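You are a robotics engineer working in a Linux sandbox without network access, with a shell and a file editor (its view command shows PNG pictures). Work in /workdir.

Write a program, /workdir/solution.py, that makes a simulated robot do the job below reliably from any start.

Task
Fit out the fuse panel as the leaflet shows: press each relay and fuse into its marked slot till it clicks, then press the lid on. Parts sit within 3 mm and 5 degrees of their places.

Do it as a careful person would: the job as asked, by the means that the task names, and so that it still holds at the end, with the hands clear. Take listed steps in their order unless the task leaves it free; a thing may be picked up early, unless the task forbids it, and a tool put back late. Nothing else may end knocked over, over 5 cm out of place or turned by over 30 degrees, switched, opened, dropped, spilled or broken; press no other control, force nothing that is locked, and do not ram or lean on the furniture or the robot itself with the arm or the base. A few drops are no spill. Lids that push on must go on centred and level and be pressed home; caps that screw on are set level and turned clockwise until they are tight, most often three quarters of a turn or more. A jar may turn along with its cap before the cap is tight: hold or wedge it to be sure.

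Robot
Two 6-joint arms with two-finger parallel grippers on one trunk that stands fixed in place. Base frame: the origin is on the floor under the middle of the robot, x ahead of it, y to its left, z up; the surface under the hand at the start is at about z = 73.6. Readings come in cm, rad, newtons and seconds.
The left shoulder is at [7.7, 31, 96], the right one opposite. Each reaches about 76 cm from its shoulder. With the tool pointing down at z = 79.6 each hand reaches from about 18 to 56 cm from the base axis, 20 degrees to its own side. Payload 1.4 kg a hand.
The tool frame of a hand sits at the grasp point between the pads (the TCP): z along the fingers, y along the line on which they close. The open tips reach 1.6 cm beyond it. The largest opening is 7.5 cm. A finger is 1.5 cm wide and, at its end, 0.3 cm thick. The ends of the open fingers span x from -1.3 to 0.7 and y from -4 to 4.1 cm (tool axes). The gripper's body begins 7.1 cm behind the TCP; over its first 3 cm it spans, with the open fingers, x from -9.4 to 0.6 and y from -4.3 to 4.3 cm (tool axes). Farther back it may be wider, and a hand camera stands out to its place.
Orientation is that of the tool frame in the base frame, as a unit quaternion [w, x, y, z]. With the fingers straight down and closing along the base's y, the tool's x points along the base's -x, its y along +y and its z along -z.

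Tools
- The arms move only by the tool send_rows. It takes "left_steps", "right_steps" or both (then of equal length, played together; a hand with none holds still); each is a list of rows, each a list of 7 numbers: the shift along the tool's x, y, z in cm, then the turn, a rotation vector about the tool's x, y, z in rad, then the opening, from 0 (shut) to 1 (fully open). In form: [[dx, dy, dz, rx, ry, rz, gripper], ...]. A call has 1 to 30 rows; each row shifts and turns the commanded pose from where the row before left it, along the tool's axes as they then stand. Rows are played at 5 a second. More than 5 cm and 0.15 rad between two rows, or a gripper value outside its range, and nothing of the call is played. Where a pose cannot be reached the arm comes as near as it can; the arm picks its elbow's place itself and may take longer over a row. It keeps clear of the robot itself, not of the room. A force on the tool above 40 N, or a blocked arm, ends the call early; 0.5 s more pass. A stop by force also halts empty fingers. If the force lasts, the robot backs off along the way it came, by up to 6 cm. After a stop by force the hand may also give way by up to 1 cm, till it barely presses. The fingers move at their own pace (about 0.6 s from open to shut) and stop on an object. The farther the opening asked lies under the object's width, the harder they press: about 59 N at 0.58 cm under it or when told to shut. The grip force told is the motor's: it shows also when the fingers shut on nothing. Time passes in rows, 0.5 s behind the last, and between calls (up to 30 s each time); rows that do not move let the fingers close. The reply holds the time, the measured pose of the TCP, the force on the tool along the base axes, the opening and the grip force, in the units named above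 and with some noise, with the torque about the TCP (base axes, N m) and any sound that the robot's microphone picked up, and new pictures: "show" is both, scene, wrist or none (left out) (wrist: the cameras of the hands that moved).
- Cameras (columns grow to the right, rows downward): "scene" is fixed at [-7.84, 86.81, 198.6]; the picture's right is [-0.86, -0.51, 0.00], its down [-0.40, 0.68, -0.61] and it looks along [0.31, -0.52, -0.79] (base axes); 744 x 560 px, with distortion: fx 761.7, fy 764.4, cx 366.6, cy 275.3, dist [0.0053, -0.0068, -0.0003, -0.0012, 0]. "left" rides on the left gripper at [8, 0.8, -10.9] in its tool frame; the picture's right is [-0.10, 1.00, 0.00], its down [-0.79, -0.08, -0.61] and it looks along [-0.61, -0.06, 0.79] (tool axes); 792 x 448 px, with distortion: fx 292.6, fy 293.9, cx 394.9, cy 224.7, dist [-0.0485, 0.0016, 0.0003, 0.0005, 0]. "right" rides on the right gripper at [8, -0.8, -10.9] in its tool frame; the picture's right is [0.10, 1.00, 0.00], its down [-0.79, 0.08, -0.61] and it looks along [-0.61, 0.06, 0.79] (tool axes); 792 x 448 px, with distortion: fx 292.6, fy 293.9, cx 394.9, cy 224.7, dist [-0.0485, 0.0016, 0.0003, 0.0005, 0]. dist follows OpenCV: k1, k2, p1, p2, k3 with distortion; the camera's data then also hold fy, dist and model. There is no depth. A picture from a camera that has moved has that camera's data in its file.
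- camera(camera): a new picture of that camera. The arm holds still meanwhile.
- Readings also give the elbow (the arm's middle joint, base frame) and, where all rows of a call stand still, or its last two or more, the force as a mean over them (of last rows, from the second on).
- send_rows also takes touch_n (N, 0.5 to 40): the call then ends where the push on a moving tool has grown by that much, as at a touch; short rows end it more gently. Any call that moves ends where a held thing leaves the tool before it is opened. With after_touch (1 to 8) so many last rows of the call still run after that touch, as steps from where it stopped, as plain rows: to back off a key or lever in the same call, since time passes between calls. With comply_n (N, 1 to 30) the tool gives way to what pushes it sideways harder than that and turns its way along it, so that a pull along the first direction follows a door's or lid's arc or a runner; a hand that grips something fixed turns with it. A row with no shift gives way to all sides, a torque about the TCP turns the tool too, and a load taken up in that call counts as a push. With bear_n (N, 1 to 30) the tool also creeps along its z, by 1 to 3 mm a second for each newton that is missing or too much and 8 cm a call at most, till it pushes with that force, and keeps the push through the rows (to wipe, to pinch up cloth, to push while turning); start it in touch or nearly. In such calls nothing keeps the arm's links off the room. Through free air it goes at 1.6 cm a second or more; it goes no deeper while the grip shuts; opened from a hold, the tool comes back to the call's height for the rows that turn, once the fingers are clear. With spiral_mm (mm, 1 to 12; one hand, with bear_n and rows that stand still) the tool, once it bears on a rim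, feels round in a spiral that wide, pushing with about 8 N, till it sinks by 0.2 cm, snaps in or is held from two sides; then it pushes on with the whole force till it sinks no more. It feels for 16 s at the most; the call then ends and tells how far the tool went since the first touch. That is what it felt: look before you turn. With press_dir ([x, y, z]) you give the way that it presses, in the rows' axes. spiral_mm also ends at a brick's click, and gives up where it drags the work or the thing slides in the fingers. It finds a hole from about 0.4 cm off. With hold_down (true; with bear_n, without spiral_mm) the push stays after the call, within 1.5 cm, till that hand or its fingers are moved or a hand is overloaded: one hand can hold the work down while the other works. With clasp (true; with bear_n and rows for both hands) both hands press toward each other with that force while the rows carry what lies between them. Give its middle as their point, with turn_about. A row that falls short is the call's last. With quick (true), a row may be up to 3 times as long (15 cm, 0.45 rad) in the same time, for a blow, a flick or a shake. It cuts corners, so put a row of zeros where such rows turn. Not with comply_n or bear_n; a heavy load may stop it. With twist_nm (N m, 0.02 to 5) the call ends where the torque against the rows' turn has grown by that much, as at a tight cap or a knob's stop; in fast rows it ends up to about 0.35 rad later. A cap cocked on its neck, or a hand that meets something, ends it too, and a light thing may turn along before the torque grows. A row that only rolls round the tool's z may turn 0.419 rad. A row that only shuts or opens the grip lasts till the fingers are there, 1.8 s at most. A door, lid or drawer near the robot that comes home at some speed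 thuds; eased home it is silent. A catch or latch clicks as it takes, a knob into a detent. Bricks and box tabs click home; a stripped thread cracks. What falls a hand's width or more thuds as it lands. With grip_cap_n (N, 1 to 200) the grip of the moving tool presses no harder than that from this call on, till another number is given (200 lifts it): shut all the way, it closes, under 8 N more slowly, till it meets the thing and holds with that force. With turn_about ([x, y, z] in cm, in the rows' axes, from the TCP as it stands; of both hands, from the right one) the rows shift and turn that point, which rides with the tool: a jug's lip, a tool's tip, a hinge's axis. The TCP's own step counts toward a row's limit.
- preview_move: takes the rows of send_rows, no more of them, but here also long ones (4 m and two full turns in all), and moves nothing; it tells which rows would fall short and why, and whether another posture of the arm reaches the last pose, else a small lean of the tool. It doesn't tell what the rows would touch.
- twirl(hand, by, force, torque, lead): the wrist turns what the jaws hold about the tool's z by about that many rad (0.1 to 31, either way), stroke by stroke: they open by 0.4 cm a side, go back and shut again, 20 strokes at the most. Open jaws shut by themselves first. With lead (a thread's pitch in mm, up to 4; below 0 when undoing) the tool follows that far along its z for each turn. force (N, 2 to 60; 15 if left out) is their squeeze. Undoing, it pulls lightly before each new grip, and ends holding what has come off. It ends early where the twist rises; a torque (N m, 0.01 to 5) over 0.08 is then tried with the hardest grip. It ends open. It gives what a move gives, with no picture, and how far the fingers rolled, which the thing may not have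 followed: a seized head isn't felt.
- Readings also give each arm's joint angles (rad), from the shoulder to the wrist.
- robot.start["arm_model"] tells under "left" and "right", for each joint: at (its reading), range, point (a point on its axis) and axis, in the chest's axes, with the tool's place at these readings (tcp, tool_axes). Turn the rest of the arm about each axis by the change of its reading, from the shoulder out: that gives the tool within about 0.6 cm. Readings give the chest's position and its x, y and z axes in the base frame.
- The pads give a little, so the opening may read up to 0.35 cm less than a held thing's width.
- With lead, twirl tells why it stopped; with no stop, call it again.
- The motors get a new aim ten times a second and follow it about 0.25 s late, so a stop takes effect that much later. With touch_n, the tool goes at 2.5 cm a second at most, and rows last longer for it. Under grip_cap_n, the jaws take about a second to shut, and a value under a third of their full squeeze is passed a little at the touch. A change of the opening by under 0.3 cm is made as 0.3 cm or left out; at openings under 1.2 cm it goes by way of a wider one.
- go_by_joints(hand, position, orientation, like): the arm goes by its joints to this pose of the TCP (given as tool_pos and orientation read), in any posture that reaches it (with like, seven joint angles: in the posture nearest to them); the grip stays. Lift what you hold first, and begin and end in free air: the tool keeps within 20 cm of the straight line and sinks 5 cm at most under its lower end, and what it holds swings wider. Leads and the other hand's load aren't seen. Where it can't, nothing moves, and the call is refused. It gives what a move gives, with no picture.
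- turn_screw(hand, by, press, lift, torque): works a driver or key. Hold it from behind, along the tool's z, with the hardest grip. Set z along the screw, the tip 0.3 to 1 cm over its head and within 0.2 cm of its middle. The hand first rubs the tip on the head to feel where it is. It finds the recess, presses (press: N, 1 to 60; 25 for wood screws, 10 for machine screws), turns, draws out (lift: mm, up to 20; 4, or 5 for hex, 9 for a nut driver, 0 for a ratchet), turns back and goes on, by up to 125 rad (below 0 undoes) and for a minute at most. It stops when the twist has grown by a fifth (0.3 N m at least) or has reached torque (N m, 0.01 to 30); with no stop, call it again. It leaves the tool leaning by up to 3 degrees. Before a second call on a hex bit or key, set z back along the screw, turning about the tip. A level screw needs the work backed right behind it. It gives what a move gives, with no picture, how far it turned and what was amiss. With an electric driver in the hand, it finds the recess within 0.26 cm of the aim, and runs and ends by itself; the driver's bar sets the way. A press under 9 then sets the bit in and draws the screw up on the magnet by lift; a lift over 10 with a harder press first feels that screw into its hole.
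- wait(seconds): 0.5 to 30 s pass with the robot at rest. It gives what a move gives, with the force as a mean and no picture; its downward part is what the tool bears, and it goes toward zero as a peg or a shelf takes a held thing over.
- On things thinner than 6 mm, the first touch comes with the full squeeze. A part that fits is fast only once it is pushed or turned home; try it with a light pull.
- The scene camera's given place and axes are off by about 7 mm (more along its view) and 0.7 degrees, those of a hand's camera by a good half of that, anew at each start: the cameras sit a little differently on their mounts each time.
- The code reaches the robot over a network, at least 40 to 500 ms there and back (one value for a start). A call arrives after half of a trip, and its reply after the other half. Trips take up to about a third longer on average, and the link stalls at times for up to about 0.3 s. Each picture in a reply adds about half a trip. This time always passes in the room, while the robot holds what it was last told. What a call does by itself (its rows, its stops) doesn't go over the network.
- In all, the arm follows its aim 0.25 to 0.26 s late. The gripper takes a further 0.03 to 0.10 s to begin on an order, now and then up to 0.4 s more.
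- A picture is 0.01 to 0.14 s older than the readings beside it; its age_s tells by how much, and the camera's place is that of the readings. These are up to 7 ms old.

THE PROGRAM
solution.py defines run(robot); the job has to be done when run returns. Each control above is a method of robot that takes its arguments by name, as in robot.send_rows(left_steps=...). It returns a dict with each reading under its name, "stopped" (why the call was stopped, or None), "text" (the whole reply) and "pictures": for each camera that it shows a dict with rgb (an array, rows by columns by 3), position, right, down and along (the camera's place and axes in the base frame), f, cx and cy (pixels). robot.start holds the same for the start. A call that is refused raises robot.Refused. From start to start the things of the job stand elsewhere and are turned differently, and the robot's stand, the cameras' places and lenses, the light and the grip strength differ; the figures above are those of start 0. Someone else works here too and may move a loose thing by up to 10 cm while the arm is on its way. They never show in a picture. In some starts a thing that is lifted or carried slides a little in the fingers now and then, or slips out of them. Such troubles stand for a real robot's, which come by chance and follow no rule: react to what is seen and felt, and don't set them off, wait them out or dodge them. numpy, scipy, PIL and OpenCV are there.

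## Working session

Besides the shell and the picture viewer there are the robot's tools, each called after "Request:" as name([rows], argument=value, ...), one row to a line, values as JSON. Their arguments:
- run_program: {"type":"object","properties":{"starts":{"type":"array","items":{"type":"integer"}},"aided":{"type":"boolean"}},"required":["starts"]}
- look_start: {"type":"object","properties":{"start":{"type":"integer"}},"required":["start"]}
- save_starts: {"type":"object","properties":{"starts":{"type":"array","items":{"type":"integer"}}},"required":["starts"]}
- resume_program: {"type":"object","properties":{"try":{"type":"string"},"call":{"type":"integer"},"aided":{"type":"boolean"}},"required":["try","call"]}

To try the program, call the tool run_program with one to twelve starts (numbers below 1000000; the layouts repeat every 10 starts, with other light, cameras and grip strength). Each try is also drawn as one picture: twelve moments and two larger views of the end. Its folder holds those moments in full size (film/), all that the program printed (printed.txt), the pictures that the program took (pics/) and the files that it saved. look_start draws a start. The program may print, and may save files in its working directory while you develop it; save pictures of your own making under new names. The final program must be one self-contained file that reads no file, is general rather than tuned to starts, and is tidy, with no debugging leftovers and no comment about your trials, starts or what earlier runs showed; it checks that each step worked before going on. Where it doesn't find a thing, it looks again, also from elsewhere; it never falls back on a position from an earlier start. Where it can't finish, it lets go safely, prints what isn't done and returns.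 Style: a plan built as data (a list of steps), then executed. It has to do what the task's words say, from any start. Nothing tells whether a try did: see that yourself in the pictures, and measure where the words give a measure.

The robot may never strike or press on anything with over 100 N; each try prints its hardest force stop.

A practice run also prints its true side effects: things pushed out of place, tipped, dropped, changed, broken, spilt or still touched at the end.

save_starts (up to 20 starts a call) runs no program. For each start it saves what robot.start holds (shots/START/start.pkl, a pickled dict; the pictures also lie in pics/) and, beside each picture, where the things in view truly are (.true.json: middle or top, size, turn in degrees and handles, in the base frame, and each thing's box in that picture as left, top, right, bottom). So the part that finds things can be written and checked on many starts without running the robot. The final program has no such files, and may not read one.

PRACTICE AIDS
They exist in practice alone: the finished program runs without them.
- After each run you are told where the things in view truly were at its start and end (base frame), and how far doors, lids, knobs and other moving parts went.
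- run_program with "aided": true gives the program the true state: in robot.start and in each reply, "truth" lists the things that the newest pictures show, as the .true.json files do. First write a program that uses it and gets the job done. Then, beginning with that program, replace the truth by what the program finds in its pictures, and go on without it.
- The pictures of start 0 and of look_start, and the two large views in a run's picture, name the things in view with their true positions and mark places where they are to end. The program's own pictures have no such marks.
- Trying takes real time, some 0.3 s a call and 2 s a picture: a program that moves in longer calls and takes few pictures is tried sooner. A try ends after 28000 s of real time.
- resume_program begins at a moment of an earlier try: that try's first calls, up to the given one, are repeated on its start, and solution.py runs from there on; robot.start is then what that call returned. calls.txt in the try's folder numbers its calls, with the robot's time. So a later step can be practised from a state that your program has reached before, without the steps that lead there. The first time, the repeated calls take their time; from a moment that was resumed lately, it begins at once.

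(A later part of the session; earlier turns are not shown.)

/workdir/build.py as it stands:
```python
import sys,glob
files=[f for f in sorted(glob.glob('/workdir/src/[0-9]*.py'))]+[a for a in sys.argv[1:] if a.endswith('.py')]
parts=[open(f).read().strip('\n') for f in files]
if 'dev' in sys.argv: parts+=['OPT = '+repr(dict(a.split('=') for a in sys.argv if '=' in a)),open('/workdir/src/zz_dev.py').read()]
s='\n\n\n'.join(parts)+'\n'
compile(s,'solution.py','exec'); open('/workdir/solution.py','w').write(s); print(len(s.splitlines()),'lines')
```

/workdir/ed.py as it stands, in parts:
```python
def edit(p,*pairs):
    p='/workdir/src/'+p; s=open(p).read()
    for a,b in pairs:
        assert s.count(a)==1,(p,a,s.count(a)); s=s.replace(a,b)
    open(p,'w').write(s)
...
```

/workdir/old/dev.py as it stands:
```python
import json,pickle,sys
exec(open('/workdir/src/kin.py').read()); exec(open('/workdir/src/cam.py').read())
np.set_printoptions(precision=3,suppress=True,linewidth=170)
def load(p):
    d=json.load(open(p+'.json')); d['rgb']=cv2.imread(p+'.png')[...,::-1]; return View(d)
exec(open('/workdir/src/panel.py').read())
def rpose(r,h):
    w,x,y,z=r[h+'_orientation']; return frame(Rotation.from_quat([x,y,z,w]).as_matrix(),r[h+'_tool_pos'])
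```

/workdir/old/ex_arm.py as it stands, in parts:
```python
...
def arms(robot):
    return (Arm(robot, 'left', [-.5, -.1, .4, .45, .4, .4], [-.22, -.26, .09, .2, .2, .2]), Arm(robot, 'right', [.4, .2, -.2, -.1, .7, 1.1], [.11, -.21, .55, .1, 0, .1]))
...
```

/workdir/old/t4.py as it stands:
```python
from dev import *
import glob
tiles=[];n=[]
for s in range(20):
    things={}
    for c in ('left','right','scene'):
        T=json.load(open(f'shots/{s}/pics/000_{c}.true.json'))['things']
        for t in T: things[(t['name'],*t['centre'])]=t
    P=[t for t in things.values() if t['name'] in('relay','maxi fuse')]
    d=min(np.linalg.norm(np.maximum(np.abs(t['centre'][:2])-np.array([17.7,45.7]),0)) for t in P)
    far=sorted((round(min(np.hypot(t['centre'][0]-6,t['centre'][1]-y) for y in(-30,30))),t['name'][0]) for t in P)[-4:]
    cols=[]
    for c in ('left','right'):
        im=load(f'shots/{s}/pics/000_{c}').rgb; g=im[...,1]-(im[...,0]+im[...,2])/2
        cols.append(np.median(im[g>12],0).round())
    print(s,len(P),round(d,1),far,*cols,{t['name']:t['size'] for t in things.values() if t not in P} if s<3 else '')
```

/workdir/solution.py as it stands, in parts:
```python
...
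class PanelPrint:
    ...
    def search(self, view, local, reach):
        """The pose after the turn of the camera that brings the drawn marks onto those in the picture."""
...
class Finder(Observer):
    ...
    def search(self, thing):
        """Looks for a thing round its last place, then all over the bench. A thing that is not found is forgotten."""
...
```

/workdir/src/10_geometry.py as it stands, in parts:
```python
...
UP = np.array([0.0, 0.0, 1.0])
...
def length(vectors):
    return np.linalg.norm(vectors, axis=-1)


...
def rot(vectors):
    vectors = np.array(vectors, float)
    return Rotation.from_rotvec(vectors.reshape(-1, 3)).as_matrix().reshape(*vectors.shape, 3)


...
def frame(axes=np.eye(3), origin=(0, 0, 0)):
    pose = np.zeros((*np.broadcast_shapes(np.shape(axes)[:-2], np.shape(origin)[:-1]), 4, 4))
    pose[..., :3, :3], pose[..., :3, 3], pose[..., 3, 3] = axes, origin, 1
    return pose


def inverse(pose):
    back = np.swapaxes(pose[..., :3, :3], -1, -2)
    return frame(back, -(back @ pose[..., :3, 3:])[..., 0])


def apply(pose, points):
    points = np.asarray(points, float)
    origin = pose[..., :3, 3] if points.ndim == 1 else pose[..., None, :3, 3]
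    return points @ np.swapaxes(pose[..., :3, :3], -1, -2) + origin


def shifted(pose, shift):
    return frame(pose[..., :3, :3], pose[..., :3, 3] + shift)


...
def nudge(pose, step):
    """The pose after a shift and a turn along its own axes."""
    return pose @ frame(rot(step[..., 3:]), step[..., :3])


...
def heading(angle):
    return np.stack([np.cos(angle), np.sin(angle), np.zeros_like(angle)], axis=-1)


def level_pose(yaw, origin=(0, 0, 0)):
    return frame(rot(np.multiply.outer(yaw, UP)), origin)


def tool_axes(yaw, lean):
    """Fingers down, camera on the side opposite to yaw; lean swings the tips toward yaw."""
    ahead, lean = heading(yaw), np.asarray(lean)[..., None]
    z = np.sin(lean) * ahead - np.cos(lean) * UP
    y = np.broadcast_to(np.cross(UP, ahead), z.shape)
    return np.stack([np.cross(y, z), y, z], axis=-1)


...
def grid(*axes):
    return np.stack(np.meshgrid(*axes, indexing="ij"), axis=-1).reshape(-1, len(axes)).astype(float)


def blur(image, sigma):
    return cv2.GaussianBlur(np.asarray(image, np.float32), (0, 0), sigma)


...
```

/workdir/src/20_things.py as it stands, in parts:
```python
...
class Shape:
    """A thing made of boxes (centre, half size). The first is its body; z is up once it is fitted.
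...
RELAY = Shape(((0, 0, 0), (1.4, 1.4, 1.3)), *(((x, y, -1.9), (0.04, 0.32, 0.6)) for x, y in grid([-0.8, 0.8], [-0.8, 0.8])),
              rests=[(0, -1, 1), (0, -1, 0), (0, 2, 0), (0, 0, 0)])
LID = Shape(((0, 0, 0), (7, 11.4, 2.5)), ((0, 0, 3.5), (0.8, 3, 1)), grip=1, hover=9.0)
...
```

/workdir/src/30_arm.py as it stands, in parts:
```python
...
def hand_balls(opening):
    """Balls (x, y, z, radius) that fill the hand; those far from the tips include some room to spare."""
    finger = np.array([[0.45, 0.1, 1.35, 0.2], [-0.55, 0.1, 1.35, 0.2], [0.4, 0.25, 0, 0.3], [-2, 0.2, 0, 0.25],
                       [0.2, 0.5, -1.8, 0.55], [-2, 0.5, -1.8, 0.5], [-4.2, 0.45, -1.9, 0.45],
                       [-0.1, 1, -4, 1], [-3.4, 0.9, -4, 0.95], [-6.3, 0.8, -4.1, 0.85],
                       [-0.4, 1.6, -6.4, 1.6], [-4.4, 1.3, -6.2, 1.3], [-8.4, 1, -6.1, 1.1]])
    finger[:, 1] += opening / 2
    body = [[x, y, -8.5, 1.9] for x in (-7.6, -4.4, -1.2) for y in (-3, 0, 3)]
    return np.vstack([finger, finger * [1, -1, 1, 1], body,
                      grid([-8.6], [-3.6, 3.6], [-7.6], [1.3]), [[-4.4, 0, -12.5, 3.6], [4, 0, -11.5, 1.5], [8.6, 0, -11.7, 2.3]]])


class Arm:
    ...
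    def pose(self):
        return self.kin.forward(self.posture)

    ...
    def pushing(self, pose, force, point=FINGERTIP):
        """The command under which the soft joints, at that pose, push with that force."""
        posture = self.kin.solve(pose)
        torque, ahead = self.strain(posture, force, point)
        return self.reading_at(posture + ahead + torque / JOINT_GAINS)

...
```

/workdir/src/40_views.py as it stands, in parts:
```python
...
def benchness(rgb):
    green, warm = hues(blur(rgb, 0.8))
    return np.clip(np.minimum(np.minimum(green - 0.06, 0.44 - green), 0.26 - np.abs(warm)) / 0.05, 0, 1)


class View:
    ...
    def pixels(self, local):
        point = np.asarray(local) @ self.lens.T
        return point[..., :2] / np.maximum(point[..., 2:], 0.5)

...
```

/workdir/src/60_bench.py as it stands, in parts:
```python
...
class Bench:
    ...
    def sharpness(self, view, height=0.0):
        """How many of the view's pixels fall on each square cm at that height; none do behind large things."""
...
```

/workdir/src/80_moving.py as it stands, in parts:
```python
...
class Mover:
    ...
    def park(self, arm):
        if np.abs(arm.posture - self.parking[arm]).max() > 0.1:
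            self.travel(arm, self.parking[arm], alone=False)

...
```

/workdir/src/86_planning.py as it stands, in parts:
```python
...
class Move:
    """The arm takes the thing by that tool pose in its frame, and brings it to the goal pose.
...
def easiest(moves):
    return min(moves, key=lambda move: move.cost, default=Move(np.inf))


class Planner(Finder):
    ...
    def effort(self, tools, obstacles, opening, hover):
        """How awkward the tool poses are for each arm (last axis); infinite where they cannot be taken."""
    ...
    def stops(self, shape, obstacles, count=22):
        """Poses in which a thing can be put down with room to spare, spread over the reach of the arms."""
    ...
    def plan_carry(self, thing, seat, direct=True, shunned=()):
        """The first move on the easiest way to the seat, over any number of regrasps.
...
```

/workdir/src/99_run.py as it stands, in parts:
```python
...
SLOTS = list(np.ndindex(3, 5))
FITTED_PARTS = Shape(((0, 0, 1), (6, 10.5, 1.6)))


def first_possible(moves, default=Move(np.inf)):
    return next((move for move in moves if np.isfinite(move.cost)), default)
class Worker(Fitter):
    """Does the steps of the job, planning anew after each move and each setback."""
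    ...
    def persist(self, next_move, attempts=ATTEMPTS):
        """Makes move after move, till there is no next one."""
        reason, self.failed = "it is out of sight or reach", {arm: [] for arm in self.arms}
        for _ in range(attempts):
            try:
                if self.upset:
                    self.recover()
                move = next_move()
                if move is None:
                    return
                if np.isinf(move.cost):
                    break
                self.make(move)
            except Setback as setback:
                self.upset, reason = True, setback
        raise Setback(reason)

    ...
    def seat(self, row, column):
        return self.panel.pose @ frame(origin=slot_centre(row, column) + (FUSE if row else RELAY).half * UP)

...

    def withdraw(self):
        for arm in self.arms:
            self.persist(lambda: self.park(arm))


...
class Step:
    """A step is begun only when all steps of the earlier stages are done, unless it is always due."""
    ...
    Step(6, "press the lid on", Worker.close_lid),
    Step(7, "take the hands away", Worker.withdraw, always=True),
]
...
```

```bash
cd /workdir && python3 build.py && cat > /tmp/a.py <<'E'
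import ast,re,collections
s=open('solution.py').read(); t=ast.parse(s)
words=collections.Counter(re.findall(r'[A-Za-z_]\w*',s))
defs=[]
for n in ast.walk(t):
    if isinstance(n,(ast.FunctionDef,ast.ClassDef)): defs.append(n.name)
    if isinstance(n,ast.Name) and isinstance(n.ctx,ast.Store): defs.append(n.id)
    if isinstance(n,ast.Attribute) and isinstance(n.ctx,ast.Store): defs.append(n.attr)
    if isinstance(n,ast.alias): defs.append(n.asname or n.name)
print('unused',sorted({d for d in defs if words[d]<2}))
for f in ast.walk(t):
    if isinstance(f,ast.FunctionDef):
        loads={n.id for n in ast.walk(f) if isinstance(n,ast.Name) and isinstance(n.ctx,ast.Load)}
        st={n.id for n in ast.walk(f) if isinstance(n,ast.Name) and isinstance(n.ctx,ast.Store)}|{a.arg for a in f.args.args}
        u=st-loads-{'self','_'}
        if u: print(f.name,u)
print(max(map(len,s.splitlines())), sum(len(l)>130 for l in s.splitlines()))
print([l for l in s.splitlines() if re.search(r'print\(|open\(|truth|trial|\bruns?\b \d|start \d',l)])
E
python3 - < /tmp/a.py; grep -l Traceback runs/0{33,36,37,38,42}*/log.txt; python3 -m pyflakes solution.py 2>&1 | head
```

```text
2240 lines
unused []
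150 15
['    """Moves one arm by its joints, and knows how its readings differ from the truth."""', '                trial = frame(rot([0, 0, roll])) @ local @ frame(origin=[0, 0, lift])', '                drawn = self.render(self.rgb - 55, lens, trial, size, 3)', '                x, y = (np.array(where) - pad) / lens[0, 0] * trial[2, 3]', '                found.append((best, frame(origin=[x, y, 0]) @ trial))', '        trials = nudge(local, 1e-3 * np.eye(6))', '        jacobian = np.column_stack([*((view.pixels(apply(trials, points)) - pixels) * across).sum(axis=-1) * 1e3, np.ones(len(points))])', '        trials = frame(rot(np.outer(turn, [0, 1, 0])), self.pivot + np.outer(shift, across) + np.outer(aside, [0, 1, 0]))', '        found = sample(edge_field(view), view.project(apply(view.tool @ trials, self.points)))', '        return trials[scores.argmax()] @ frame(origin=-self.pivot)', '        arm.load, arm.hold, arm.imprint, thing.lost = thing, hold, Imprint(view, shape, hold), False', '            move.arm.imprint = Imprint(move.arm.look(), move.thing.shape, move.arm.hold)', '            arm.imprint = Imprint(view, arm.load.shape, arm.hold)', '        print(f"Not done: {step.title} ({reason}).")']
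runs/033_start12/log.txt
runs/033_start15/log.txt
runs/036_start12/log.txt
runs/037_start57/log.txt
python3.13: No module named pyflakes
```

```bash
cd /workdir && for f in runs/033_start12 runs/033_start15 runs/036_start12 runs/037_start57; do tail -4 $f/log.txt | head -2 | tail -1; done; awk 'length>130 {print FILENAME":"FNR": "$0}' src/[0-9]*.py; grep -n "trial" src/[0-9]*.py | cut -c1-60
```

```text
KeyboardInterrupt
KeyboardInterrupt
KeyboardInterrupt
KeyboardInterrupt
src/30_arm.py:109:                       grid([-8.6], [-3.6, 3.6], [-7.6], [1.3]), [[-4.4, 0, -12.5, 3.6], [4, 0, -11.5, 1.5], [8.6, 0, -11.7, 2.3]]])
src/30_arm.py:264:         commands = np.array([self.pushing(pose, force, point) for pose, force in zip(poses, np.broadcast_to(forces, (len(poses), 3)))])
src/50_panel.py:103:         return min(np.average(match[group], weights=weight[group]) for group in groups if weight[group].sum() > 0.03 * weight.sum())
src/50_panel.py:123:                     return blur(image * mask, sigma) / (blur(mask, sigma) + 1e-3) - blur(image * mask, 3.5 * sigma) / (blur(mask, 3.5 * sigma) + 1e-3)
src/60_bench.py:62:         votes = sum(self.from_above(view, cv2.erode(benchness(view.rgb), np.ones((2, 2)))) * self.sharpness(view) for view in views)
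src/70_spotting.py:94:         jacobian = np.column_stack([*((view.pixels(apply(trials, points)) - pixels) * across).sum(axis=-1) * 1e3, np.ones(len(points))])
src/86_planning.py:132:         detour = 1.5 + 0.004 * (length(stops[:, :3, 3] - thing.place) + onward) + 0.2 * (shape is LID) * np.maximum(35 - onward, 0)
src/86_planning.py:200:         slides = level_pose(shares * turn, thing.place + (shares * distance)[..., None] * heading(direction)) @ frame(origin=-thing.place)
src/86_planning.py:221:             behind = 0.5 * pulls * np.minimum(1 / np.abs(pulls @ thing.pose[:3, :3] / thing.shape.half).max(axis=1, keepdims=True), 1.6)
src/86_planning.py:223:             starting = self.effort(tools, obstacles, 0.9, 3)[:, side] + np.abs(tools[:, 2, 1]) + self.random.uniform(0, 1, len(tools))
src/86_planning.py:243:             moves.append(Move(costs.min(), "topple", thing, arm, inverse(thing.pose) @ tools[costs.argmin()], shifted(thing.pose, way)))
src/86_planning.py:270:         slide, skew, slant, side, beyond, aside = grid(straight, [-0.2, 0, 0.2], [0.15, 0.3, 0.55], [-1, 1], [0.4, 1.4], [-1, 0, 1]).T
src/86_planning.py:275:         turned = frame(tool_axes(yaw, np.pi / 2 - slant) @ rot(np.outer(side * np.pi / 2, UP)) @ tool_axes(np.pi / 2, np.pi / 2).T)
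src/86_planning.py:277:         edge = ((heading(yaw) @ corners.T).max(axis=1) + beyond)[:, None] * heading(yaw) + aside[:, None] * heading(yaw + np.pi / 2)
src/99_run.py:85:         return easiest(self.plan_carry(part, self.seat(1, 2), False, room) for part in parts if length(room - part.place).min() < 9)
src/50_panel.py:90:                trial = frame(rot([0, 0, 
src/50_panel.py:91:                drawn = self.render(self.
src/50_panel.py:95:                x, y = (np.array(where) -
src/50_panel.py:96:                found.append((best, frame
src/70_spotting.py:93:        trials = nudge(local, 1e-3 * n
src/70_spotting.py:94:        jacobian = np.column_stack([*(
src/70_spotting.py:151:        trials = frame(rot(np.outer(t
src/70_spotting.py:152:        found = sample(edge_field(vie
src/70_spotting.py:156:        return trials[scores.argmax()
```

```bash
cd /workdir && cat src/82_looking.py; grep -hE '"""|#' src/40_views.py src/50_panel.py src/60_bench.py src/70_spotting.py
```

```text
# ---------------------------------------------------------------- looking

SIGHTING_NOISE = np.array([0.04, 0.04, 0.06, 0.0016, 0.0016, 0.0016])
PANEL_MARKS = grid(np.linspace(-5.5, 5.5, 5), np.linspace(-10, 10, 7), [0])


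class Observer(Mover):
    """Finds the things on the bench, and learns the arms' errors from pictures of the panel."""

    def __init__(self, robot):
        super().__init__(robot)
        self.views = [arm.look() for arm in self.arms]
        self.open_view = dict(zip(self.arms, self.views))
        self.marks = PanelPrint(LEAFLET)
        self.panel = None

    def look_from(self, arm, posture, alone=True):
        arm.opening = FULL_OPENING
        self.travel(arm, posture, alone=alone, still=1, show="wrist")
        return arm.look()

    def find_panel(self):
        for lean, yaws in ((0.7, (-0.7, 0.0, 0.7)), (0.35, (1.1, 0.35, -0.35, -1.1)), (0.9, (-0.9, -0.2, 0.2, 0.9))):
            for arm, yaw in product(self.arms, yaws):
                pose = frame(tool_axes(yaw, lean))
                wrist = arm.kin.base + 24 * heading(arm.kin.rest[0]) + 24 * UP
                posture = arm.kin.solve(shifted(pose, wrist - apply(pose, arm.kin.wrist)))
                if arm.margin(posture) > 0.05 and abs(yaw - posture[0]) < 1.3:
                    self.views.append(self.look_from(arm, posture, alone=False))
            if self.spot_panel():
                return self.take_in([], 70)
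        raise Setback("the panel is not in sight")

    def spot_panel(self):
        for offset in (0, 3, -3, 6, -6):
            guesses = [(score, pose, view) for view in self.views
                       for score, pose in self.marks.find(view, self.bench.level + PANEL_HEIGHT + offset)]
            for _, pose, view in sorted(guesses, key=lambda guess: -guess[0])[:4]:
                if self.sight(view, pose, 12):
                    self.panel = Thing("panel", PANEL, pose)
                    self.bench.things.append(self.panel)
                    self.calibrate()
                    return True
        return False

    def sight(self, view, pose, reach):
        """Measures the panel's pose in the view's camera, if enough of it shows within reach pixels of the guess."""
        local, view.sighting = inverse(view.pose) @ pose, None
        if sample(view.clear, view.pixels(apply(local, PANEL_MARKS))).mean() > 0.6:
            local = self.marks.search(view, local, reach) if reach else local
            local, share, information = self.marks.align(view, local, view.clear)
            if share > 0.7 and (not reach or sample(view.clear, view.pixels(apply(local, PANEL_MARKS))).mean() > 0.84):
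                spread = np.linalg.inv(information + 1e-3 * np.eye(6)) + np.diag(SIGHTING_NOISE ** 2)
                view.sighting = local, np.linalg.inv(np.linalg.cholesky(spread))
        return view.sighting is not None

    def take_in(self, views, reach):
        """Adds views to the calibration and the chart. Sightings that disagree with the rest are made again."""
        self.views += views
        for view in self.views:
            if not view.sighting:
                self.sight(view, self.panel.pose, reach)
        self.calibrate()
        for view in self.views:
            if not view.sighting or length((view.pose @ view.sighting[0])[:3, 3] - self.panel.place) > 0.5:
                self.sight(view, self.panel.pose, 0)
        self.calibrate()
        self.bench.chart(self.views)

    def calibrate(self):
        """Finds the arms' errors and the panel's pose that agree best with all sightings.

        A hand that points down in front of its shoulder is about where it is read.
        """
        groups = []
        for arm in self.arms:
            seen = [(view.joints, view.trail, *view.sighting) for view in self.views if view.arm is arm and view.sighting]
            groups.append([np.array(column) for column in zip(*seen)])

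        def misfit(values):
            terms = [values[4:]]
            for arm, group, errors in zip(self.arms, groups, USUAL_ERRORS + values[4:].reshape(2, -1) * ERROR_SPREAD):
                plain = arm.kin.solve(frame(tool_axes(0.0, 0.0), arm.kin.base * [1, 0.8, 1] + [30, 0, -13]))
                terms.append(arm.kin.jacobian(plain) @ arm.misreading(plain, 0, errors) / 0.25)
                if group:
                    joints, trail, local, weight = group
                    off = difference(level_pose(values[3], values[:3]), arm.camera(joints, trail, errors) @ local)
                    off = (weight @ off[..., None])[..., 0]
                    terms.append((off / (1 + (off ** 2).sum(axis=1, keepdims=True) / 25) ** 0.4).ravel())
            return np.concatenate(terms)

        first = np.concatenate([self.panel.place, rotvec(self.panel.pose)[2:],
                                *((arm.errors - USUAL_ERRORS) / ERROR_SPREAD for arm in self.arms)])
        values = least_squares(misfit, first, x_scale="jac", max_nfev=40).x
        self.panel.pose = level_pose(values[3], values[:3])
        self.bench.level = values[2] - PANEL_HEIGHT
        for arm, errors in zip(self.arms, USUAL_ERRORS + values[4:].reshape(2, -1) * ERROR_SPREAD):
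            arm.adopt(errors)
        for view in self.views:
            view.correct()

    def vantages(self, arm, heights, count=5000):
        """Postures of all sorts that keep the hand well clear, at the given heights over the bench."""
        draw = self.random.uniform
        swing = draw(-2.1, 2.1, count)
        place = arm.kin.base * [1, 1, 0] + draw(10, 62, (count, 1)) * heading(swing)
        pose = frame(tool_axes(swing + draw(-1.9, 1.9, count), draw(-0.8, 1.0, count)), place)
        pose = raised(pose @ frame(rot(np.outer(draw(-0.25, 0.25, count), [1, 0, 0]))), self.bench.level + draw(*heights, count))
        postures = arm.kin.solve(pose)
        postures = postures[arm.margin(postures) > 0.07]
        return postures[self.bench.without().clearance(arm, postures, FULL_OPENING, self.partner_balls(arm)) > 3.5]

    def visibility(self, arm, postures, points):
        """How many pixels a level square cm at each point would get, and how steeply it would be seen."""
        view, cameras = self.open_view[arm], arm.kin.forward(postures) @ arm.mount
        local = apply(inverse(cameras), points)
        shown = sample(cv2.erode(view.clear, np.ones((15, 15)), borderValue=0), view.pixels(local)) * (local[..., 2] > 8)
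        rays = cameras[:, None, :3, 3] - points
        plate = apply(self.bench.chest, PLATE_CENTRE) + PLATE_HALF * UP
        crossing = points + rays * (plate[2] - points[:, 2:]) / rays[..., 2:]
        shown = shown * np.any(np.abs(crossing - plate)[..., :2] > PLATE_HALF[:2], axis=-1)
        steep = rays[..., 2] / length(rays)
        return shown * steep * (view.lens[0, 0] / length(rays)) ** 2, steep

    def visit(self, stops):
        """Takes a picture at each (arm, posture), always going on to the nearest."""
        stops, views = list(stops), []
        while stops:
            last = views[-1].arm if views else None
            ways = [np.abs(posture - arm.posture).max() + 9 * (arm is not last) for arm, posture in stops]
            arm, posture = stops.pop(int(np.argmin(ways)))
            try:
                views.append(self.look_from(arm, posture))
            except Setback:
                continue
        return views

    def scan(self, points, count, heights=(20, 36)):
        """Pictures that together show the points from above and from different sides."""
        stops, worth, eyes = [], [], []
        for arm in self.arms:
            postures = self.vantages(arm, heights)[:500]
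            if len(postures):
                density, steep = self.visibility(arm, postures, points)
                stops += [(arm, posture) for posture in postures]
                worth.append(np.sqrt(np.minimum(density / 120, 1)) * steep)
                eyes.append(apply(arm.kin.forward(postures), arm.mount[:3, 3]))
        if not stops:
            raise Setback("there is no room to look around")
        worth, eyes, need, chosen = np.vstack(worth), np.vstack(eyes), np.ones(len(points)), []
        for _ in range(count):
            best = np.argmax(worth ** 2 @ need)
            chosen.append(stops[best])
            need *= 1 - 0.85 * worth[best] ** 2
            worth *= np.minimum(length(eyes - eyes[best]) / 14, 1)[:, None]
        return self.visit(chosen)

    def bench_points(self):
        points = apply(self.panel.pose, grid(np.arange(-32, 25, 4), np.arange(-60, 61, 4), [-PANEL_HEIGHT]))
        return points[look_up(self.bench.top, points)]

    def survey(self):
        self.take_in(self.scan(self.bench_points(), 9), 40)
        self.choose_parking()

    def fill_gaps(self):
        """Looks at the part of the bench that has been seen worst, and gives all views so far."""
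        points = self.bench_points()
        seen = look_up(sum(self.bench.sharpness(view) for view in self.views), points)
        self.take_in(self.scan(points[seen <= np.median(seen)], 6, (14, 36)), 40)
        return self.views

    def look_afresh(self):
        """New views of the whole bench, for things that were moved between the old ones."""
        views = self.scan(self.bench_points(), 9)
        self.views += views
        return views

    def learn_errors(self):
        """Looks at the panel from those postures that tell the most about each arm."""
        stops = []
        for arm in self.arms:
            postures = self.vantages(arm, (9, 26), 20000)
            density = self.visibility(arm, postures, apply(self.panel.pose, PANEL_MARKS))[0]
            worth = np.minimum(density.mean(axis=1) / 130, 1) * ((density > 0).mean(axis=1) > 0.8)
            order = np.argsort(-worth)[:300]
            postures, worth = postures[order], worth[order]
            seen = [inverse(arm.camera(postures, 0, arm.errors + errors)) @ self.panel.pose
                    for errors in np.vstack([0 * ERROR_SPREAD, 0.01 * np.diag(ERROR_SPREAD)])]
            slopes = np.stack([difference(seen[0], other) * 100 / SIGHTING_NOISE for other in seen[1:]], axis=-1)
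            gains = np.swapaxes(slopes, 1, 2) @ slopes * worth[:, None, None] ** 3
            known = np.eye(len(ERROR_SPREAD))
            for _ in range(9):
                best = np.linalg.slogdet(known + gains)[1].argmax()
                known = known + gains[best]
                gains[best] = 0
                stops.append((arm, postures[best]))
        self.take_in(self.visit(stops), 40)
# ---------------------------------------------------------------- pictures
    """How green and how warm colours are, whatever their brightness."""
    """A hand camera's picture, freed of lens distortion and colour cast, with the gripper masked out."""
        """Takes over what is known by now of the arm's errors."""
        """The bench is neither warm nor cool, and grey things are not green."""
        """The image as it falls on a plane; to_world takes the plane's pixels to points."""
# ---------------------------------------------------------------- the panel's print
    """The marks on the panel's top, drawn to scale."""
        """The level poses at which the marks match the picture best, with their scores."""
        """The pose after the turn of the camera that brings the drawn marks onto those in the picture."""
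        """How well the worst row or column of slots matches."""
        """Refines the panel's pose in the camera's frame; also gives the share of marks that match and their information."""
# ---------------------------------------------------------------- the bench
    """What is known of the bench top: its level, where it is bare, and the things on it."""
        """How many of the view's pixels fall on each square cm at that height; none do behind large things."""
        """Marks as bare what any view shows as bench, and as tall what no known thing explains."""
        """How much each place looks like the kind of thing at all of those heights, over all views."""
        """The poses raised by that height; near the robot's plate, which overhangs the bench, on a slant away from it."""
        """For planning ahead: the bench as it would be with more or fewer things on it."""
    """Tells how far points are from the things on the bench and from the robot's trunk."""
        """The least room between the arm and anything but the bench top."""
# ---------------------------------------------------------------- telling things in pictures
# The ranges of hue (degrees), saturation and brightness (the bench's is 1) of a thing's upper face.
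    """How much each pixel looks like the upper face of that kind of thing."""
    """The score, centre and yaw of the rectangle that stands out most on a chart of the bench."""
    """How far a thing that lies on a level top may be off, along its own axes."""
    """For each face of a box that shows well: points on its rim, the ways out from them, and its colour."""
    """The pose near the guess at which the box's edges lie on those in the picture, and the share of them that do."""
    """How clearly blades stand out from their background where that pose would have them."""
    """The edges in a picture as vectors of twice their angle, much the same in any light."""
    """The edges of a held thing in the hand's camera, by which a slide between the pads shows."""
        """How the thing has moved in the tool's frame, or None if it has not."""
```

```bash
cd /workdir && sed -n 84,128p src/50_panel.py; sed -n 60,63p src/60_bench.py; sed -n 92,95p src/70_spotting.py
```

```text
        seen *= cv2.resize(view.clear, size, interpolation=cv2.INTER_AREA)[..., None]
        pad = int(reach / 2)
        seen = cv2.copyMakeBorder(seen, pad, pad, pad, pad, cv2.BORDER_CONSTANT)
        found = []
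        for roll in (-0.05, 0.0, 0.05):
            for lift in (-0.8, 0.0, 0.8):
                trial = frame(rot([0, 0, roll])) @ local @ frame(origin=[0, 0, lift])
                drawn = self.render(self.rgb - 55, lens, trial, size, 3)
                drawn = blur(drawn, 1.0) - blur(drawn, 3.0)
                score = cv2.matchTemplate(seen, drawn, cv2.TM_CCORR) / (np.linalg.norm(drawn) + 1)
                _, best, _, where = cv2.minMaxLoc(score)
                x, y = (np.array(where) - pad) / lens[0, 0] * trial[2, 3]
                found.append((best, frame(origin=[x, y, 0]) @ trial))
        return max(found, key=lambda item: item[0])[1]

    @staticmethod
    def least_match(points, match, weight):
        """How well the worst row or column of slots matches."""
        groups = [np.round(points[:, axis] / PITCH) == i for axis in (0, 1) for i in range(-1 - axis, 2 + axis)]
        return min(np.average(match[group], weights=weight[group]) for group in groups if weight[group].sum() > 0.03 * weight.sum())

    def align(self, view, local, clear, stages=((2, 1.6, 8), (2, 0.8, 5), (1, 0.8, 4))):
        """Refines the panel's pose in the camera's frame; also gives the share of marks that match and their information."""
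        share, information = 0.0, np.zeros((6, 6))
        for shrink, sigma, rounds in stages:
            corners = view.pixels(apply(local, [[x * 7.4, y * 11.8, 0] for x in (-1, 1) for y in (-1, 1)]))
            low = np.clip(corners.min(axis=0) - 10, 0, view.size).astype(int)
            size = (np.clip(corners.max(axis=0) + 10, 0, view.size).astype(int) - low) // shrink
            if size.min() < 12:
                return local, 0.0, information
            window = np.s_[low[1]:low[1] + size[1] * shrink, low[0]:low[0] + size[0] * shrink]
            shift = -(low + (shrink - 1) / 2) / shrink
            lens = np.array([[1 / shrink, 0, shift[0]], [0, 1 / shrink, shift[1]], [0, 0, 1]]) @ view.lens
            grey = cv2.resize(view.rgb[window].mean(axis=2, dtype=np.float32), tuple(size), interpolation=cv2.INTER_AREA)
            free = cv2.resize(clear[window].astype(np.float32), tuple(size), interpolation=cv2.INTER_AREA) > 0.9
            for _ in range(rounds):
                mask = cv2.erode(self.render(np.ones_like(self.grey), lens, local, size), np.ones((3, 3))) * free

                def detail(image):
                    return blur(image * mask, sigma) / (blur(mask, sigma) + 1e-3) - blur(image * mask, 3.5 * sigma) / (blur(mask, 3.5 * sigma) + 1e-3)

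                def around(image):
                    return cv2.blur(cv2.blur(image * mask, (13, 13)), (13, 13))

                seen = detail(grey)
    def chart(self, views):
        """Marks as bare what any view shows as bench, and as tall what no known thing explains."""
        votes = sum(self.from_above(view, cv2.erode(benchness(view.rgb), np.ones((2, 2)))) * self.sharpness(view) for view in views)
        count, labels, stats, _ = cv2.connectedComponentsWithStats(opened(votes > 4, 1).astype(np.uint8))
        shown = sample(np.ones_like(view.clear) if held else view.clear, pixels + 1.5 * across) > 0
        trials = nudge(local, 1e-3 * np.eye(6))
        jacobian = np.column_stack([*((view.pixels(apply(trials, points)) - pixels) * across).sum(axis=-1) * 1e3, np.ones(len(points))])
        misses, step = misses - state[6], np.zeros(7)
```

```bash
cd /workdir && cat > /tmp/a.py <<'E'
from ed import *
import re
edit('30_arm.py',
('''    return np.vstack([finger, finger * [1, -1, 1, 1], body,
                      grid([-8.6], [-3.6, 3.6], [-7.6], [1.3]), [[-4.4, 0, -12.5, 3.6], [4, 0, -11.5, 1.5], [8.6, 0, -11.7, 2.3]]])''',
'''    rail_ends = grid([-8.6], [-3.6, 3.6], [-7.6], [1.3])
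    wrist_and_camera = [[-4.4, 0, -12.5, 3.6], [4, 0, -11.5, 1.5], [8.6, 0, -11.7, 2.3]]
    return np.vstack([finger, finger * [1, -1, 1, 1], body, rail_ends, wrist_and_camera])'''),
('''        commands = np.array([self.pushing(pose, force, point) for pose, force in zip(poses, np.broadcast_to(forces, (len(poses), 3)))])''',
'''        forces = np.broadcast_to(forces, (len(poses), 3))
        commands = np.array([self.pushing(pose, force, point) for pose, force in zip(poses, forces)])'''))
edit('50_panel.py',
('''        return min(np.average(match[group], weights=weight[group]) for group in groups if weight[group].sum() > 0.03 * weight.sum())''',
'''        shown = [group for group in groups if weight[group].sum() > 0.03 * weight.sum()]
        return min(np.average(match[group], weights=weight[group]) for group in shown)'''),
('''                    return blur(image * mask, sigma) / (blur(mask, sigma) + 1e-3) - blur(image * mask, 3.5 * sigma) / (blur(mask, 3.5 * sigma) + 1e-3)''',
'''                    fine, coarse = (blur(image * mask, width) / (blur(mask, width) + 1e-3) for width in (sigma, 3.5 * sigma))
                    return fine - coarse'''))
edit('60_bench.py',
('''cv2.erode(benchness(view.rgb), np.ones((2, 2)))) * self.sharpness(view) for view in views)''',
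'''cv2.erode(benchness(view.rgb), np.ones((2, 2)))) * self.sharpness(view)
                    for view in views)'''))
edit('70_spotting.py',
('''        trials = nudge(local, 1e-3 * np.eye(6))
        jacobian = np.column_stack([*((view.pixels(apply(trials, points)) - pixels) * across).sum(axis=-1) * 1e3, np.ones(len(points))])''',
'''        moved = view.pixels(apply(nudge(local, 1e-3 * np.eye(6)), points))
        jacobian = np.column_stack([*((moved - pixels) * across).sum(axis=-1) * 1e3, np.ones(len(points))])'''))
for f in '50_panel.py','70_spotting.py':
    s=open('src/'+f).read(); s=re.sub(r'\btrial(s?)\b',r'candidate\1',s); open('src/'+f,'w').write(s)
edit('86_planning.py',
('''        detour = 1.5 + 0.004 * (length(stops[:, :3, 3] - thing.place) + onward) + 0.2 * (shape is LID) * np.maximum(35 - onward, 0)''',
'''        detour = 1.5 + 0.004 * (length(stops[:, :3, 3] - thing.place) + onward)
        detour += 0.2 * (shape is LID) * np.maximum(35 - onward, 0)'''),
('''        slides = level_pose(shares * turn, thing.place + (shares * distance)[..., None] * heading(direction)) @ frame(origin=-thing.place)''',
'''        places = thing.place + (shares * distance)[..., None] * heading(direction)
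        slides = level_pose(shares * turn, places) @ frame(origin=-thing.place)'''),
('''            behind = 0.5 * pulls * np.minimum(1 / np.abs(pulls @ thing.pose[:3, :3] / thing.shape.half).max(axis=1, keepdims=True), 1.6)
            behind *= 1.35 if thing.shape is RELAY else 1
            starting = self.effort(tools, obstacles, 0.9, 3)[:, side] + np.abs(tools[:, 2, 1]) + self.random.uniform(0, 1, len(tools))
            for tool in tools[np.argsort(starting)[:25]]:''',
'''            to_edge = 1 / np.abs(pulls @ thing.pose[:3, :3] / thing.shape.half).max(axis=1, keepdims=True)
            behind = 0.5 * pulls * np.minimum(to_edge, 1.6) * (1.35 if thing.shape is RELAY else 1)
            starting = self.effort(tools, obstacles, 0.9, 3)[:, side] + np.abs(tools[:, 2, 1])
            for tool in tools[np.argsort(starting + self.random.uniform(0, 1, len(tools)))[:25]]:'''),
('''            moves.append(Move(costs.min(), "topple", thing, arm, inverse(thing.pose) @ tools[costs.argmin()], shifted(thing.pose, way)))''',
'''            touch = inverse(thing.pose) @ tools[costs.argmin()]
            moves.append(Move(costs.min(), "topple", thing, arm, touch, shifted(thing.pose, way)))'''),
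('''        slide, skew, slant, side, beyond, aside = grid(straight, [-0.2, 0, 0.2], [0.15, 0.3, 0.55], [-1, 1], [0.4, 1.4], [-1, 0, 1]).T''',
'''        choices = grid(straight, [-0.2, 0, 0.2], [0.15, 0.3, 0.55], [-1, 1], [0.4, 1.4], [-1, 0, 1])
        slide, skew, slant, side, beyond, aside = choices.T'''),
('''        turned = frame(tool_axes(yaw, np.pi / 2 - slant) @ rot(np.outer(side * np.pi / 2, UP)) @ tool_axes(np.pi / 2, np.pi / 2).T)''',
'''        on_side = rot(np.outer(side * np.pi / 2, UP)) @ tool_axes(np.pi / 2, np.pi / 2).T
        turned = frame(tool_axes(yaw, np.pi / 2 - slant) @ on_side)'''),
('''        edge = ((heading(yaw) @ corners.T).max(axis=1) + beyond)[:, None] * heading(yaw) + aside[:, None] * heading(yaw + np.pi / 2)''',
'''        ahead = (heading(yaw) @ corners.T).max(axis=1) + beyond
        edge = ahead[:, None] * heading(yaw) + aside[:, None] * heading(yaw + np.pi / 2)'''))
edit('99_run.py',
('''        return easiest(self.plan_carry(part, self.seat(1, 2), False, room) for part in parts if length(room - part.place).min() < 9)''',
'''        in_the_way = [part for part in parts if length(room - part.place).min() < 9]
        return easiest(self.plan_carry(part, self.seat(1, 2), False, room) for part in in_the_way)'''),
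('''FITTED_PARTS = Shape(((0, 0, 1), (6, 10.5, 1.6)))
''','''FITTED_PARTS = Shape(((0, 0, 1), (6, 10.5, 1.6)))
# A picture or a plan that leaves nothing to reckon with counts as a setback, too.
TROUBLES = (Setback, ValueError, IndexError, ZeroDivisionError, cv2.error)
'''),
('''            except Setback as setback:
                self.upset, reason = True, setback''','''            except TROUBLES as trouble:
                self.upset, reason = True, trouble'''),
('''            except Setback as setback:
                undone[step] = setback''','''            except TROUBLES as trouble:
                undone[step] = trouble'''),
('''    def withdraw(self):
        for arm in self.arms:
            self.persist(lambda: self.park(arm))''','''    def withdraw(self, side):
        """Whatever a hand still holds after a setback is put down first."""
        self.persist(lambda: self.park(self.arms[side]))'''),
('''    Step(7, "take the hands away", Worker.withdraw, always=True),''','''    Step(7, "take the left hand away", Worker.withdraw, (0,), always=True),
    Step(7, "take the right hand away", Worker.withdraw, (1,), always=True),'''))
E
python3 - < /tmp/a.py; awk 'length>130 {print FILENAME":"FNR": "$0}' src/[0-9]*.py; grep -n "candidate" src/*.py | cut -c1-120; python3 build.py dev && timeout 500 python3 t4.py 12 100 2>&1 | tail -8 | cut -c1-400
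```

```text
src/50_panel.py:90:                candidate = frame(rot([0, 0, roll])) @ local @ frame(origin=[0, 0, lift])
src/50_panel.py:91:                drawn = self.render(self.rgb - 55, lens, candidate, size, 3)
src/50_panel.py:95:                x, y = (np.array(where) - pad) / lens[0, 0] * candidate[2, 3]
src/50_panel.py:96:                found.append((best, frame(origin=[x, y, 0]) @ candidate))
src/70_spotting.py:151:        candidates = frame(rot(np.outer(turn, [0, 1, 0])), self.pivot + np.outer(shift, across) +
src/70_spotting.py:152:        found = sample(edge_field(view), view.project(apply(view.tool @ candidates, self.points))
src/70_spotting.py:156:        return candidates[scores.argmax()] @ frame(origin=-self.pivot)
2381 lines
100 70s 240 MB 19 [] 38 moves 4:dl(17,17|8)[65 d14 r0.6] 4:dr(17,17|8)[66 d10 r0.6] 20:tr(68,68|2) 20:fr(53,53|1)
12 121s 238 MB 19 ['50 A'] 57 moves 4:dl(17,17|17)[65 d7 r0.6] 4:dl(37,37|10)[58 d2 r0.0] 4:dl(25,25|18)[70 d4 r0.7] 4:dl(20,20|17)[66 d14 r0.7] 4:dl(20,20|17)[67 d7 r0.7] 4:dl(25,25|9)[66 d14 r0.7] 4:dl(25,25|17)[70 d14 r0.7] 4:dl(25,25|17)[68 d14 r0.7] 4:dl(17,17|8)[64 d14 r0.6] 4:tr(64,64|2) 4:cr(53,53|6) 4:rl(53,-37|3)[30 A 74>66 sl0.55] 4:dl(20,20|17)[66 d14 r0.7] 4:dl(20,20|17)[65 d14 r0.7] 
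```

```bash
cd /workdir && cat t4.py; cat synth.py | head -40
```

```text
"""t4.py [starts]: dry run of the planner from cached states"""
from synth import *
from multiprocessing import Pool
cv2.setNumThreads(1)
def lean(T): return round(np.degrees(np.arctan2(-T[2,0],-T[2,2])))
def f(S):
    o=synth(int(S[1:])) if S[0]=='s' else state(f'cache/{S}.pkl'); o.choose_parking(); t0=time.time(); out=[]; n=[0]
    lost=[t.kind for t in o.bench.things if t.lost]
    for t in o.bench.things: t.lost=False
    def make(m):
        s=f'{m.action[0]}{m.arm.name[0]}'; n[0]+=1
        if m.cost>(4 if m.action=='fit' else 7) or m.thing.shape is LID: s+=f'({lean(m.thing.pose@m.grasp)},{lean(m.goal@m.grasp)}|{m.cost:.0f})'
        if m.action=='drag': s+=f'[{min(length((m.thing.place-a.kin.base)[:2]) for a in o.arms):.0f} d{length(m.goal[:3,3]-m.thing.place):.0f} r{abs((m.goal@m.grasp)[2,1]):.1f}]'
        if m.action=='rake':
            s+=f'[{m.part.kind} {o.reach(m.part.place):.0f}>{o.reach(m.part.place+m.pull):.0f} sl{np.arcsin(abs(m.goal[2,1])):.2f}]'; m.part.pose=shifted(m.part.pose,m.pull); m.goal=m.thing.pose
        m.thing.pose=m.goal; m.thing.seated=m.thing.clicked=m.action=='fit'
        if len(s)>2: out.append(f'{k}:'+s)
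    o.make=make; o.search=lambda t:None
    for k,s in list(enumerate(PLAN))[4:21]:
        try: s.action(o,*s.arguments)
        except Setback as e: out.append(f'{k}:FAIL')
    print(S,f'{time.time()-t0:.0f}s',__import__('resource').getrusage(0).ru_maxrss>>10,'MB',len(o.bench.things),lost,n[0],'moves',' '.join(out),flush=True)
with Pool(2) as p: p.map(f,sys.argv[1:] or sorted((f[6:-4] for f in glob.glob('cache/*.pkl')),key=lambda s:(s[-1],s)),1)
"""synthetic Worker states for saved shots, by moving a cached state of the same layout"""
from dev import *
REF={0:100,1:101,2:22,3:103,4:104,5:15,6:106,7:57,8:8,9:109}
def parts(n):
    T={}
    for f in glob.glob(f'/workdir/shots/{n}/pics/*.true.json'):
        for t in json.load(open(f))['things']:
            if t['name'] in('relay','maxi fuse','fuse panel lid'): T[(t['name'],*t['centre'])]=t
    P=np.array([true_pose(t)[0] for t in T.values()]); return P[:,0]+1j*P[:,1],min(t['foot_top_z'][0] for t in T.values())
def placement(n,W):
    p,level=parts(n); Q=np.array([t.place for t in W.bench.things[3:]]); c=Q[:,0]+1j*Q[:,1]; best=(9e9,)
    for i,j in product(range(len(c)),repeat=2):
        for k,l in ((0,-1),(1,-2),(3,-3)):
            if i!=j and abs(abs(c[i]-c[j])-abs(p[k]-p[l]))<.6:
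                a=(p[k]-p[l])/(c[i]-c[j]); a/=abs(a); b=p[k]-a*c[i]; e=np.minimum(np.abs((a*c+b)[:,None]-p).min(0),2).mean()
                if e<best[0]: best=e,a,b
    e,a,b=best; assert e<.7,(n,e); return level_pose(np.angle(a),[b.real,b.imag,level-W.bench.level])
def synth(n):
    R=state(f'cache/{REF[n%10]}.pkl'); M=placement(n,R); W=Worker(shot(n)); b=W.bench
    b.things=R.bench.things; W.panel=R.panel; b.level=R.bench.level+M[2,3]
    for t in b.things: t.pose=M@t.pose; t.lost=False
    rect=lambda x,y:fill_hull(blank_map(),cells(apply(W.panel.pose,grid(x,y,[0]))),1)>0
    b.top=rect([-40,48],[-64,64]); A=np.column_stack([M[:2,:2],cells(apply(M,[*MAP_ORIGIN,0]))])
    tall=(cv2.warpAffine((R.bench.fixed==TALL).astype(np.uint8),A,MAP_SIZE)>0)&rect([17,48],[-35,35]); b.bare=b.top&~tall
    room=fill_hull(blank_map(),np.vstack([np.argwhere(b.top)[:,::-1],cells(b.robot_outline)]),1)>0
    b.inland=distance_to((fill_hull(blank_map(),cells(apply(b.chest,CORNERS*PLATE_HALF)),1)>0)|~b.top)
    b.fixed=np.where(room,tall*TALL,WALL).astype(np.float32); W.choose_parking(); W.views=[]; return W
if __name__=='__main__':
    for L in range(10):
        R=state(f'cache/{REF[L]}.pkl'); C=[]
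        for n in [*range(L,100,10),*range(200+L,260,10)]:
            M=placement(n,R); P=M@R.panel.pose; v=np.array([*P[:2,3],np.degrees(rotvec(P)[2])])
            far=sorted(round(min(length(apply(M,t.place)[:2]-[6,y]) for y in(30,-30))) for t in R.bench.things if t.small)[-3:]
            for c in C:
                if length(c[0]-v)<3: c[1].append(n); break
            else: C.append((v,[n],far))
        print(' | '.join(f"{c[1][0]}x{len(c[1])} {c[0].round().astype(int)} {c[2]}" for c in C))
```

```bash
cd /workdir && python3 build.py && md5sum solution.py && cp solution.py old/final_a.py && grep -c "DEV\|pickle" solution.py
```

```text
2255 lines
b226dcd9891e12c8bbb0eb7eaf14bf0b  solution.py
0
```

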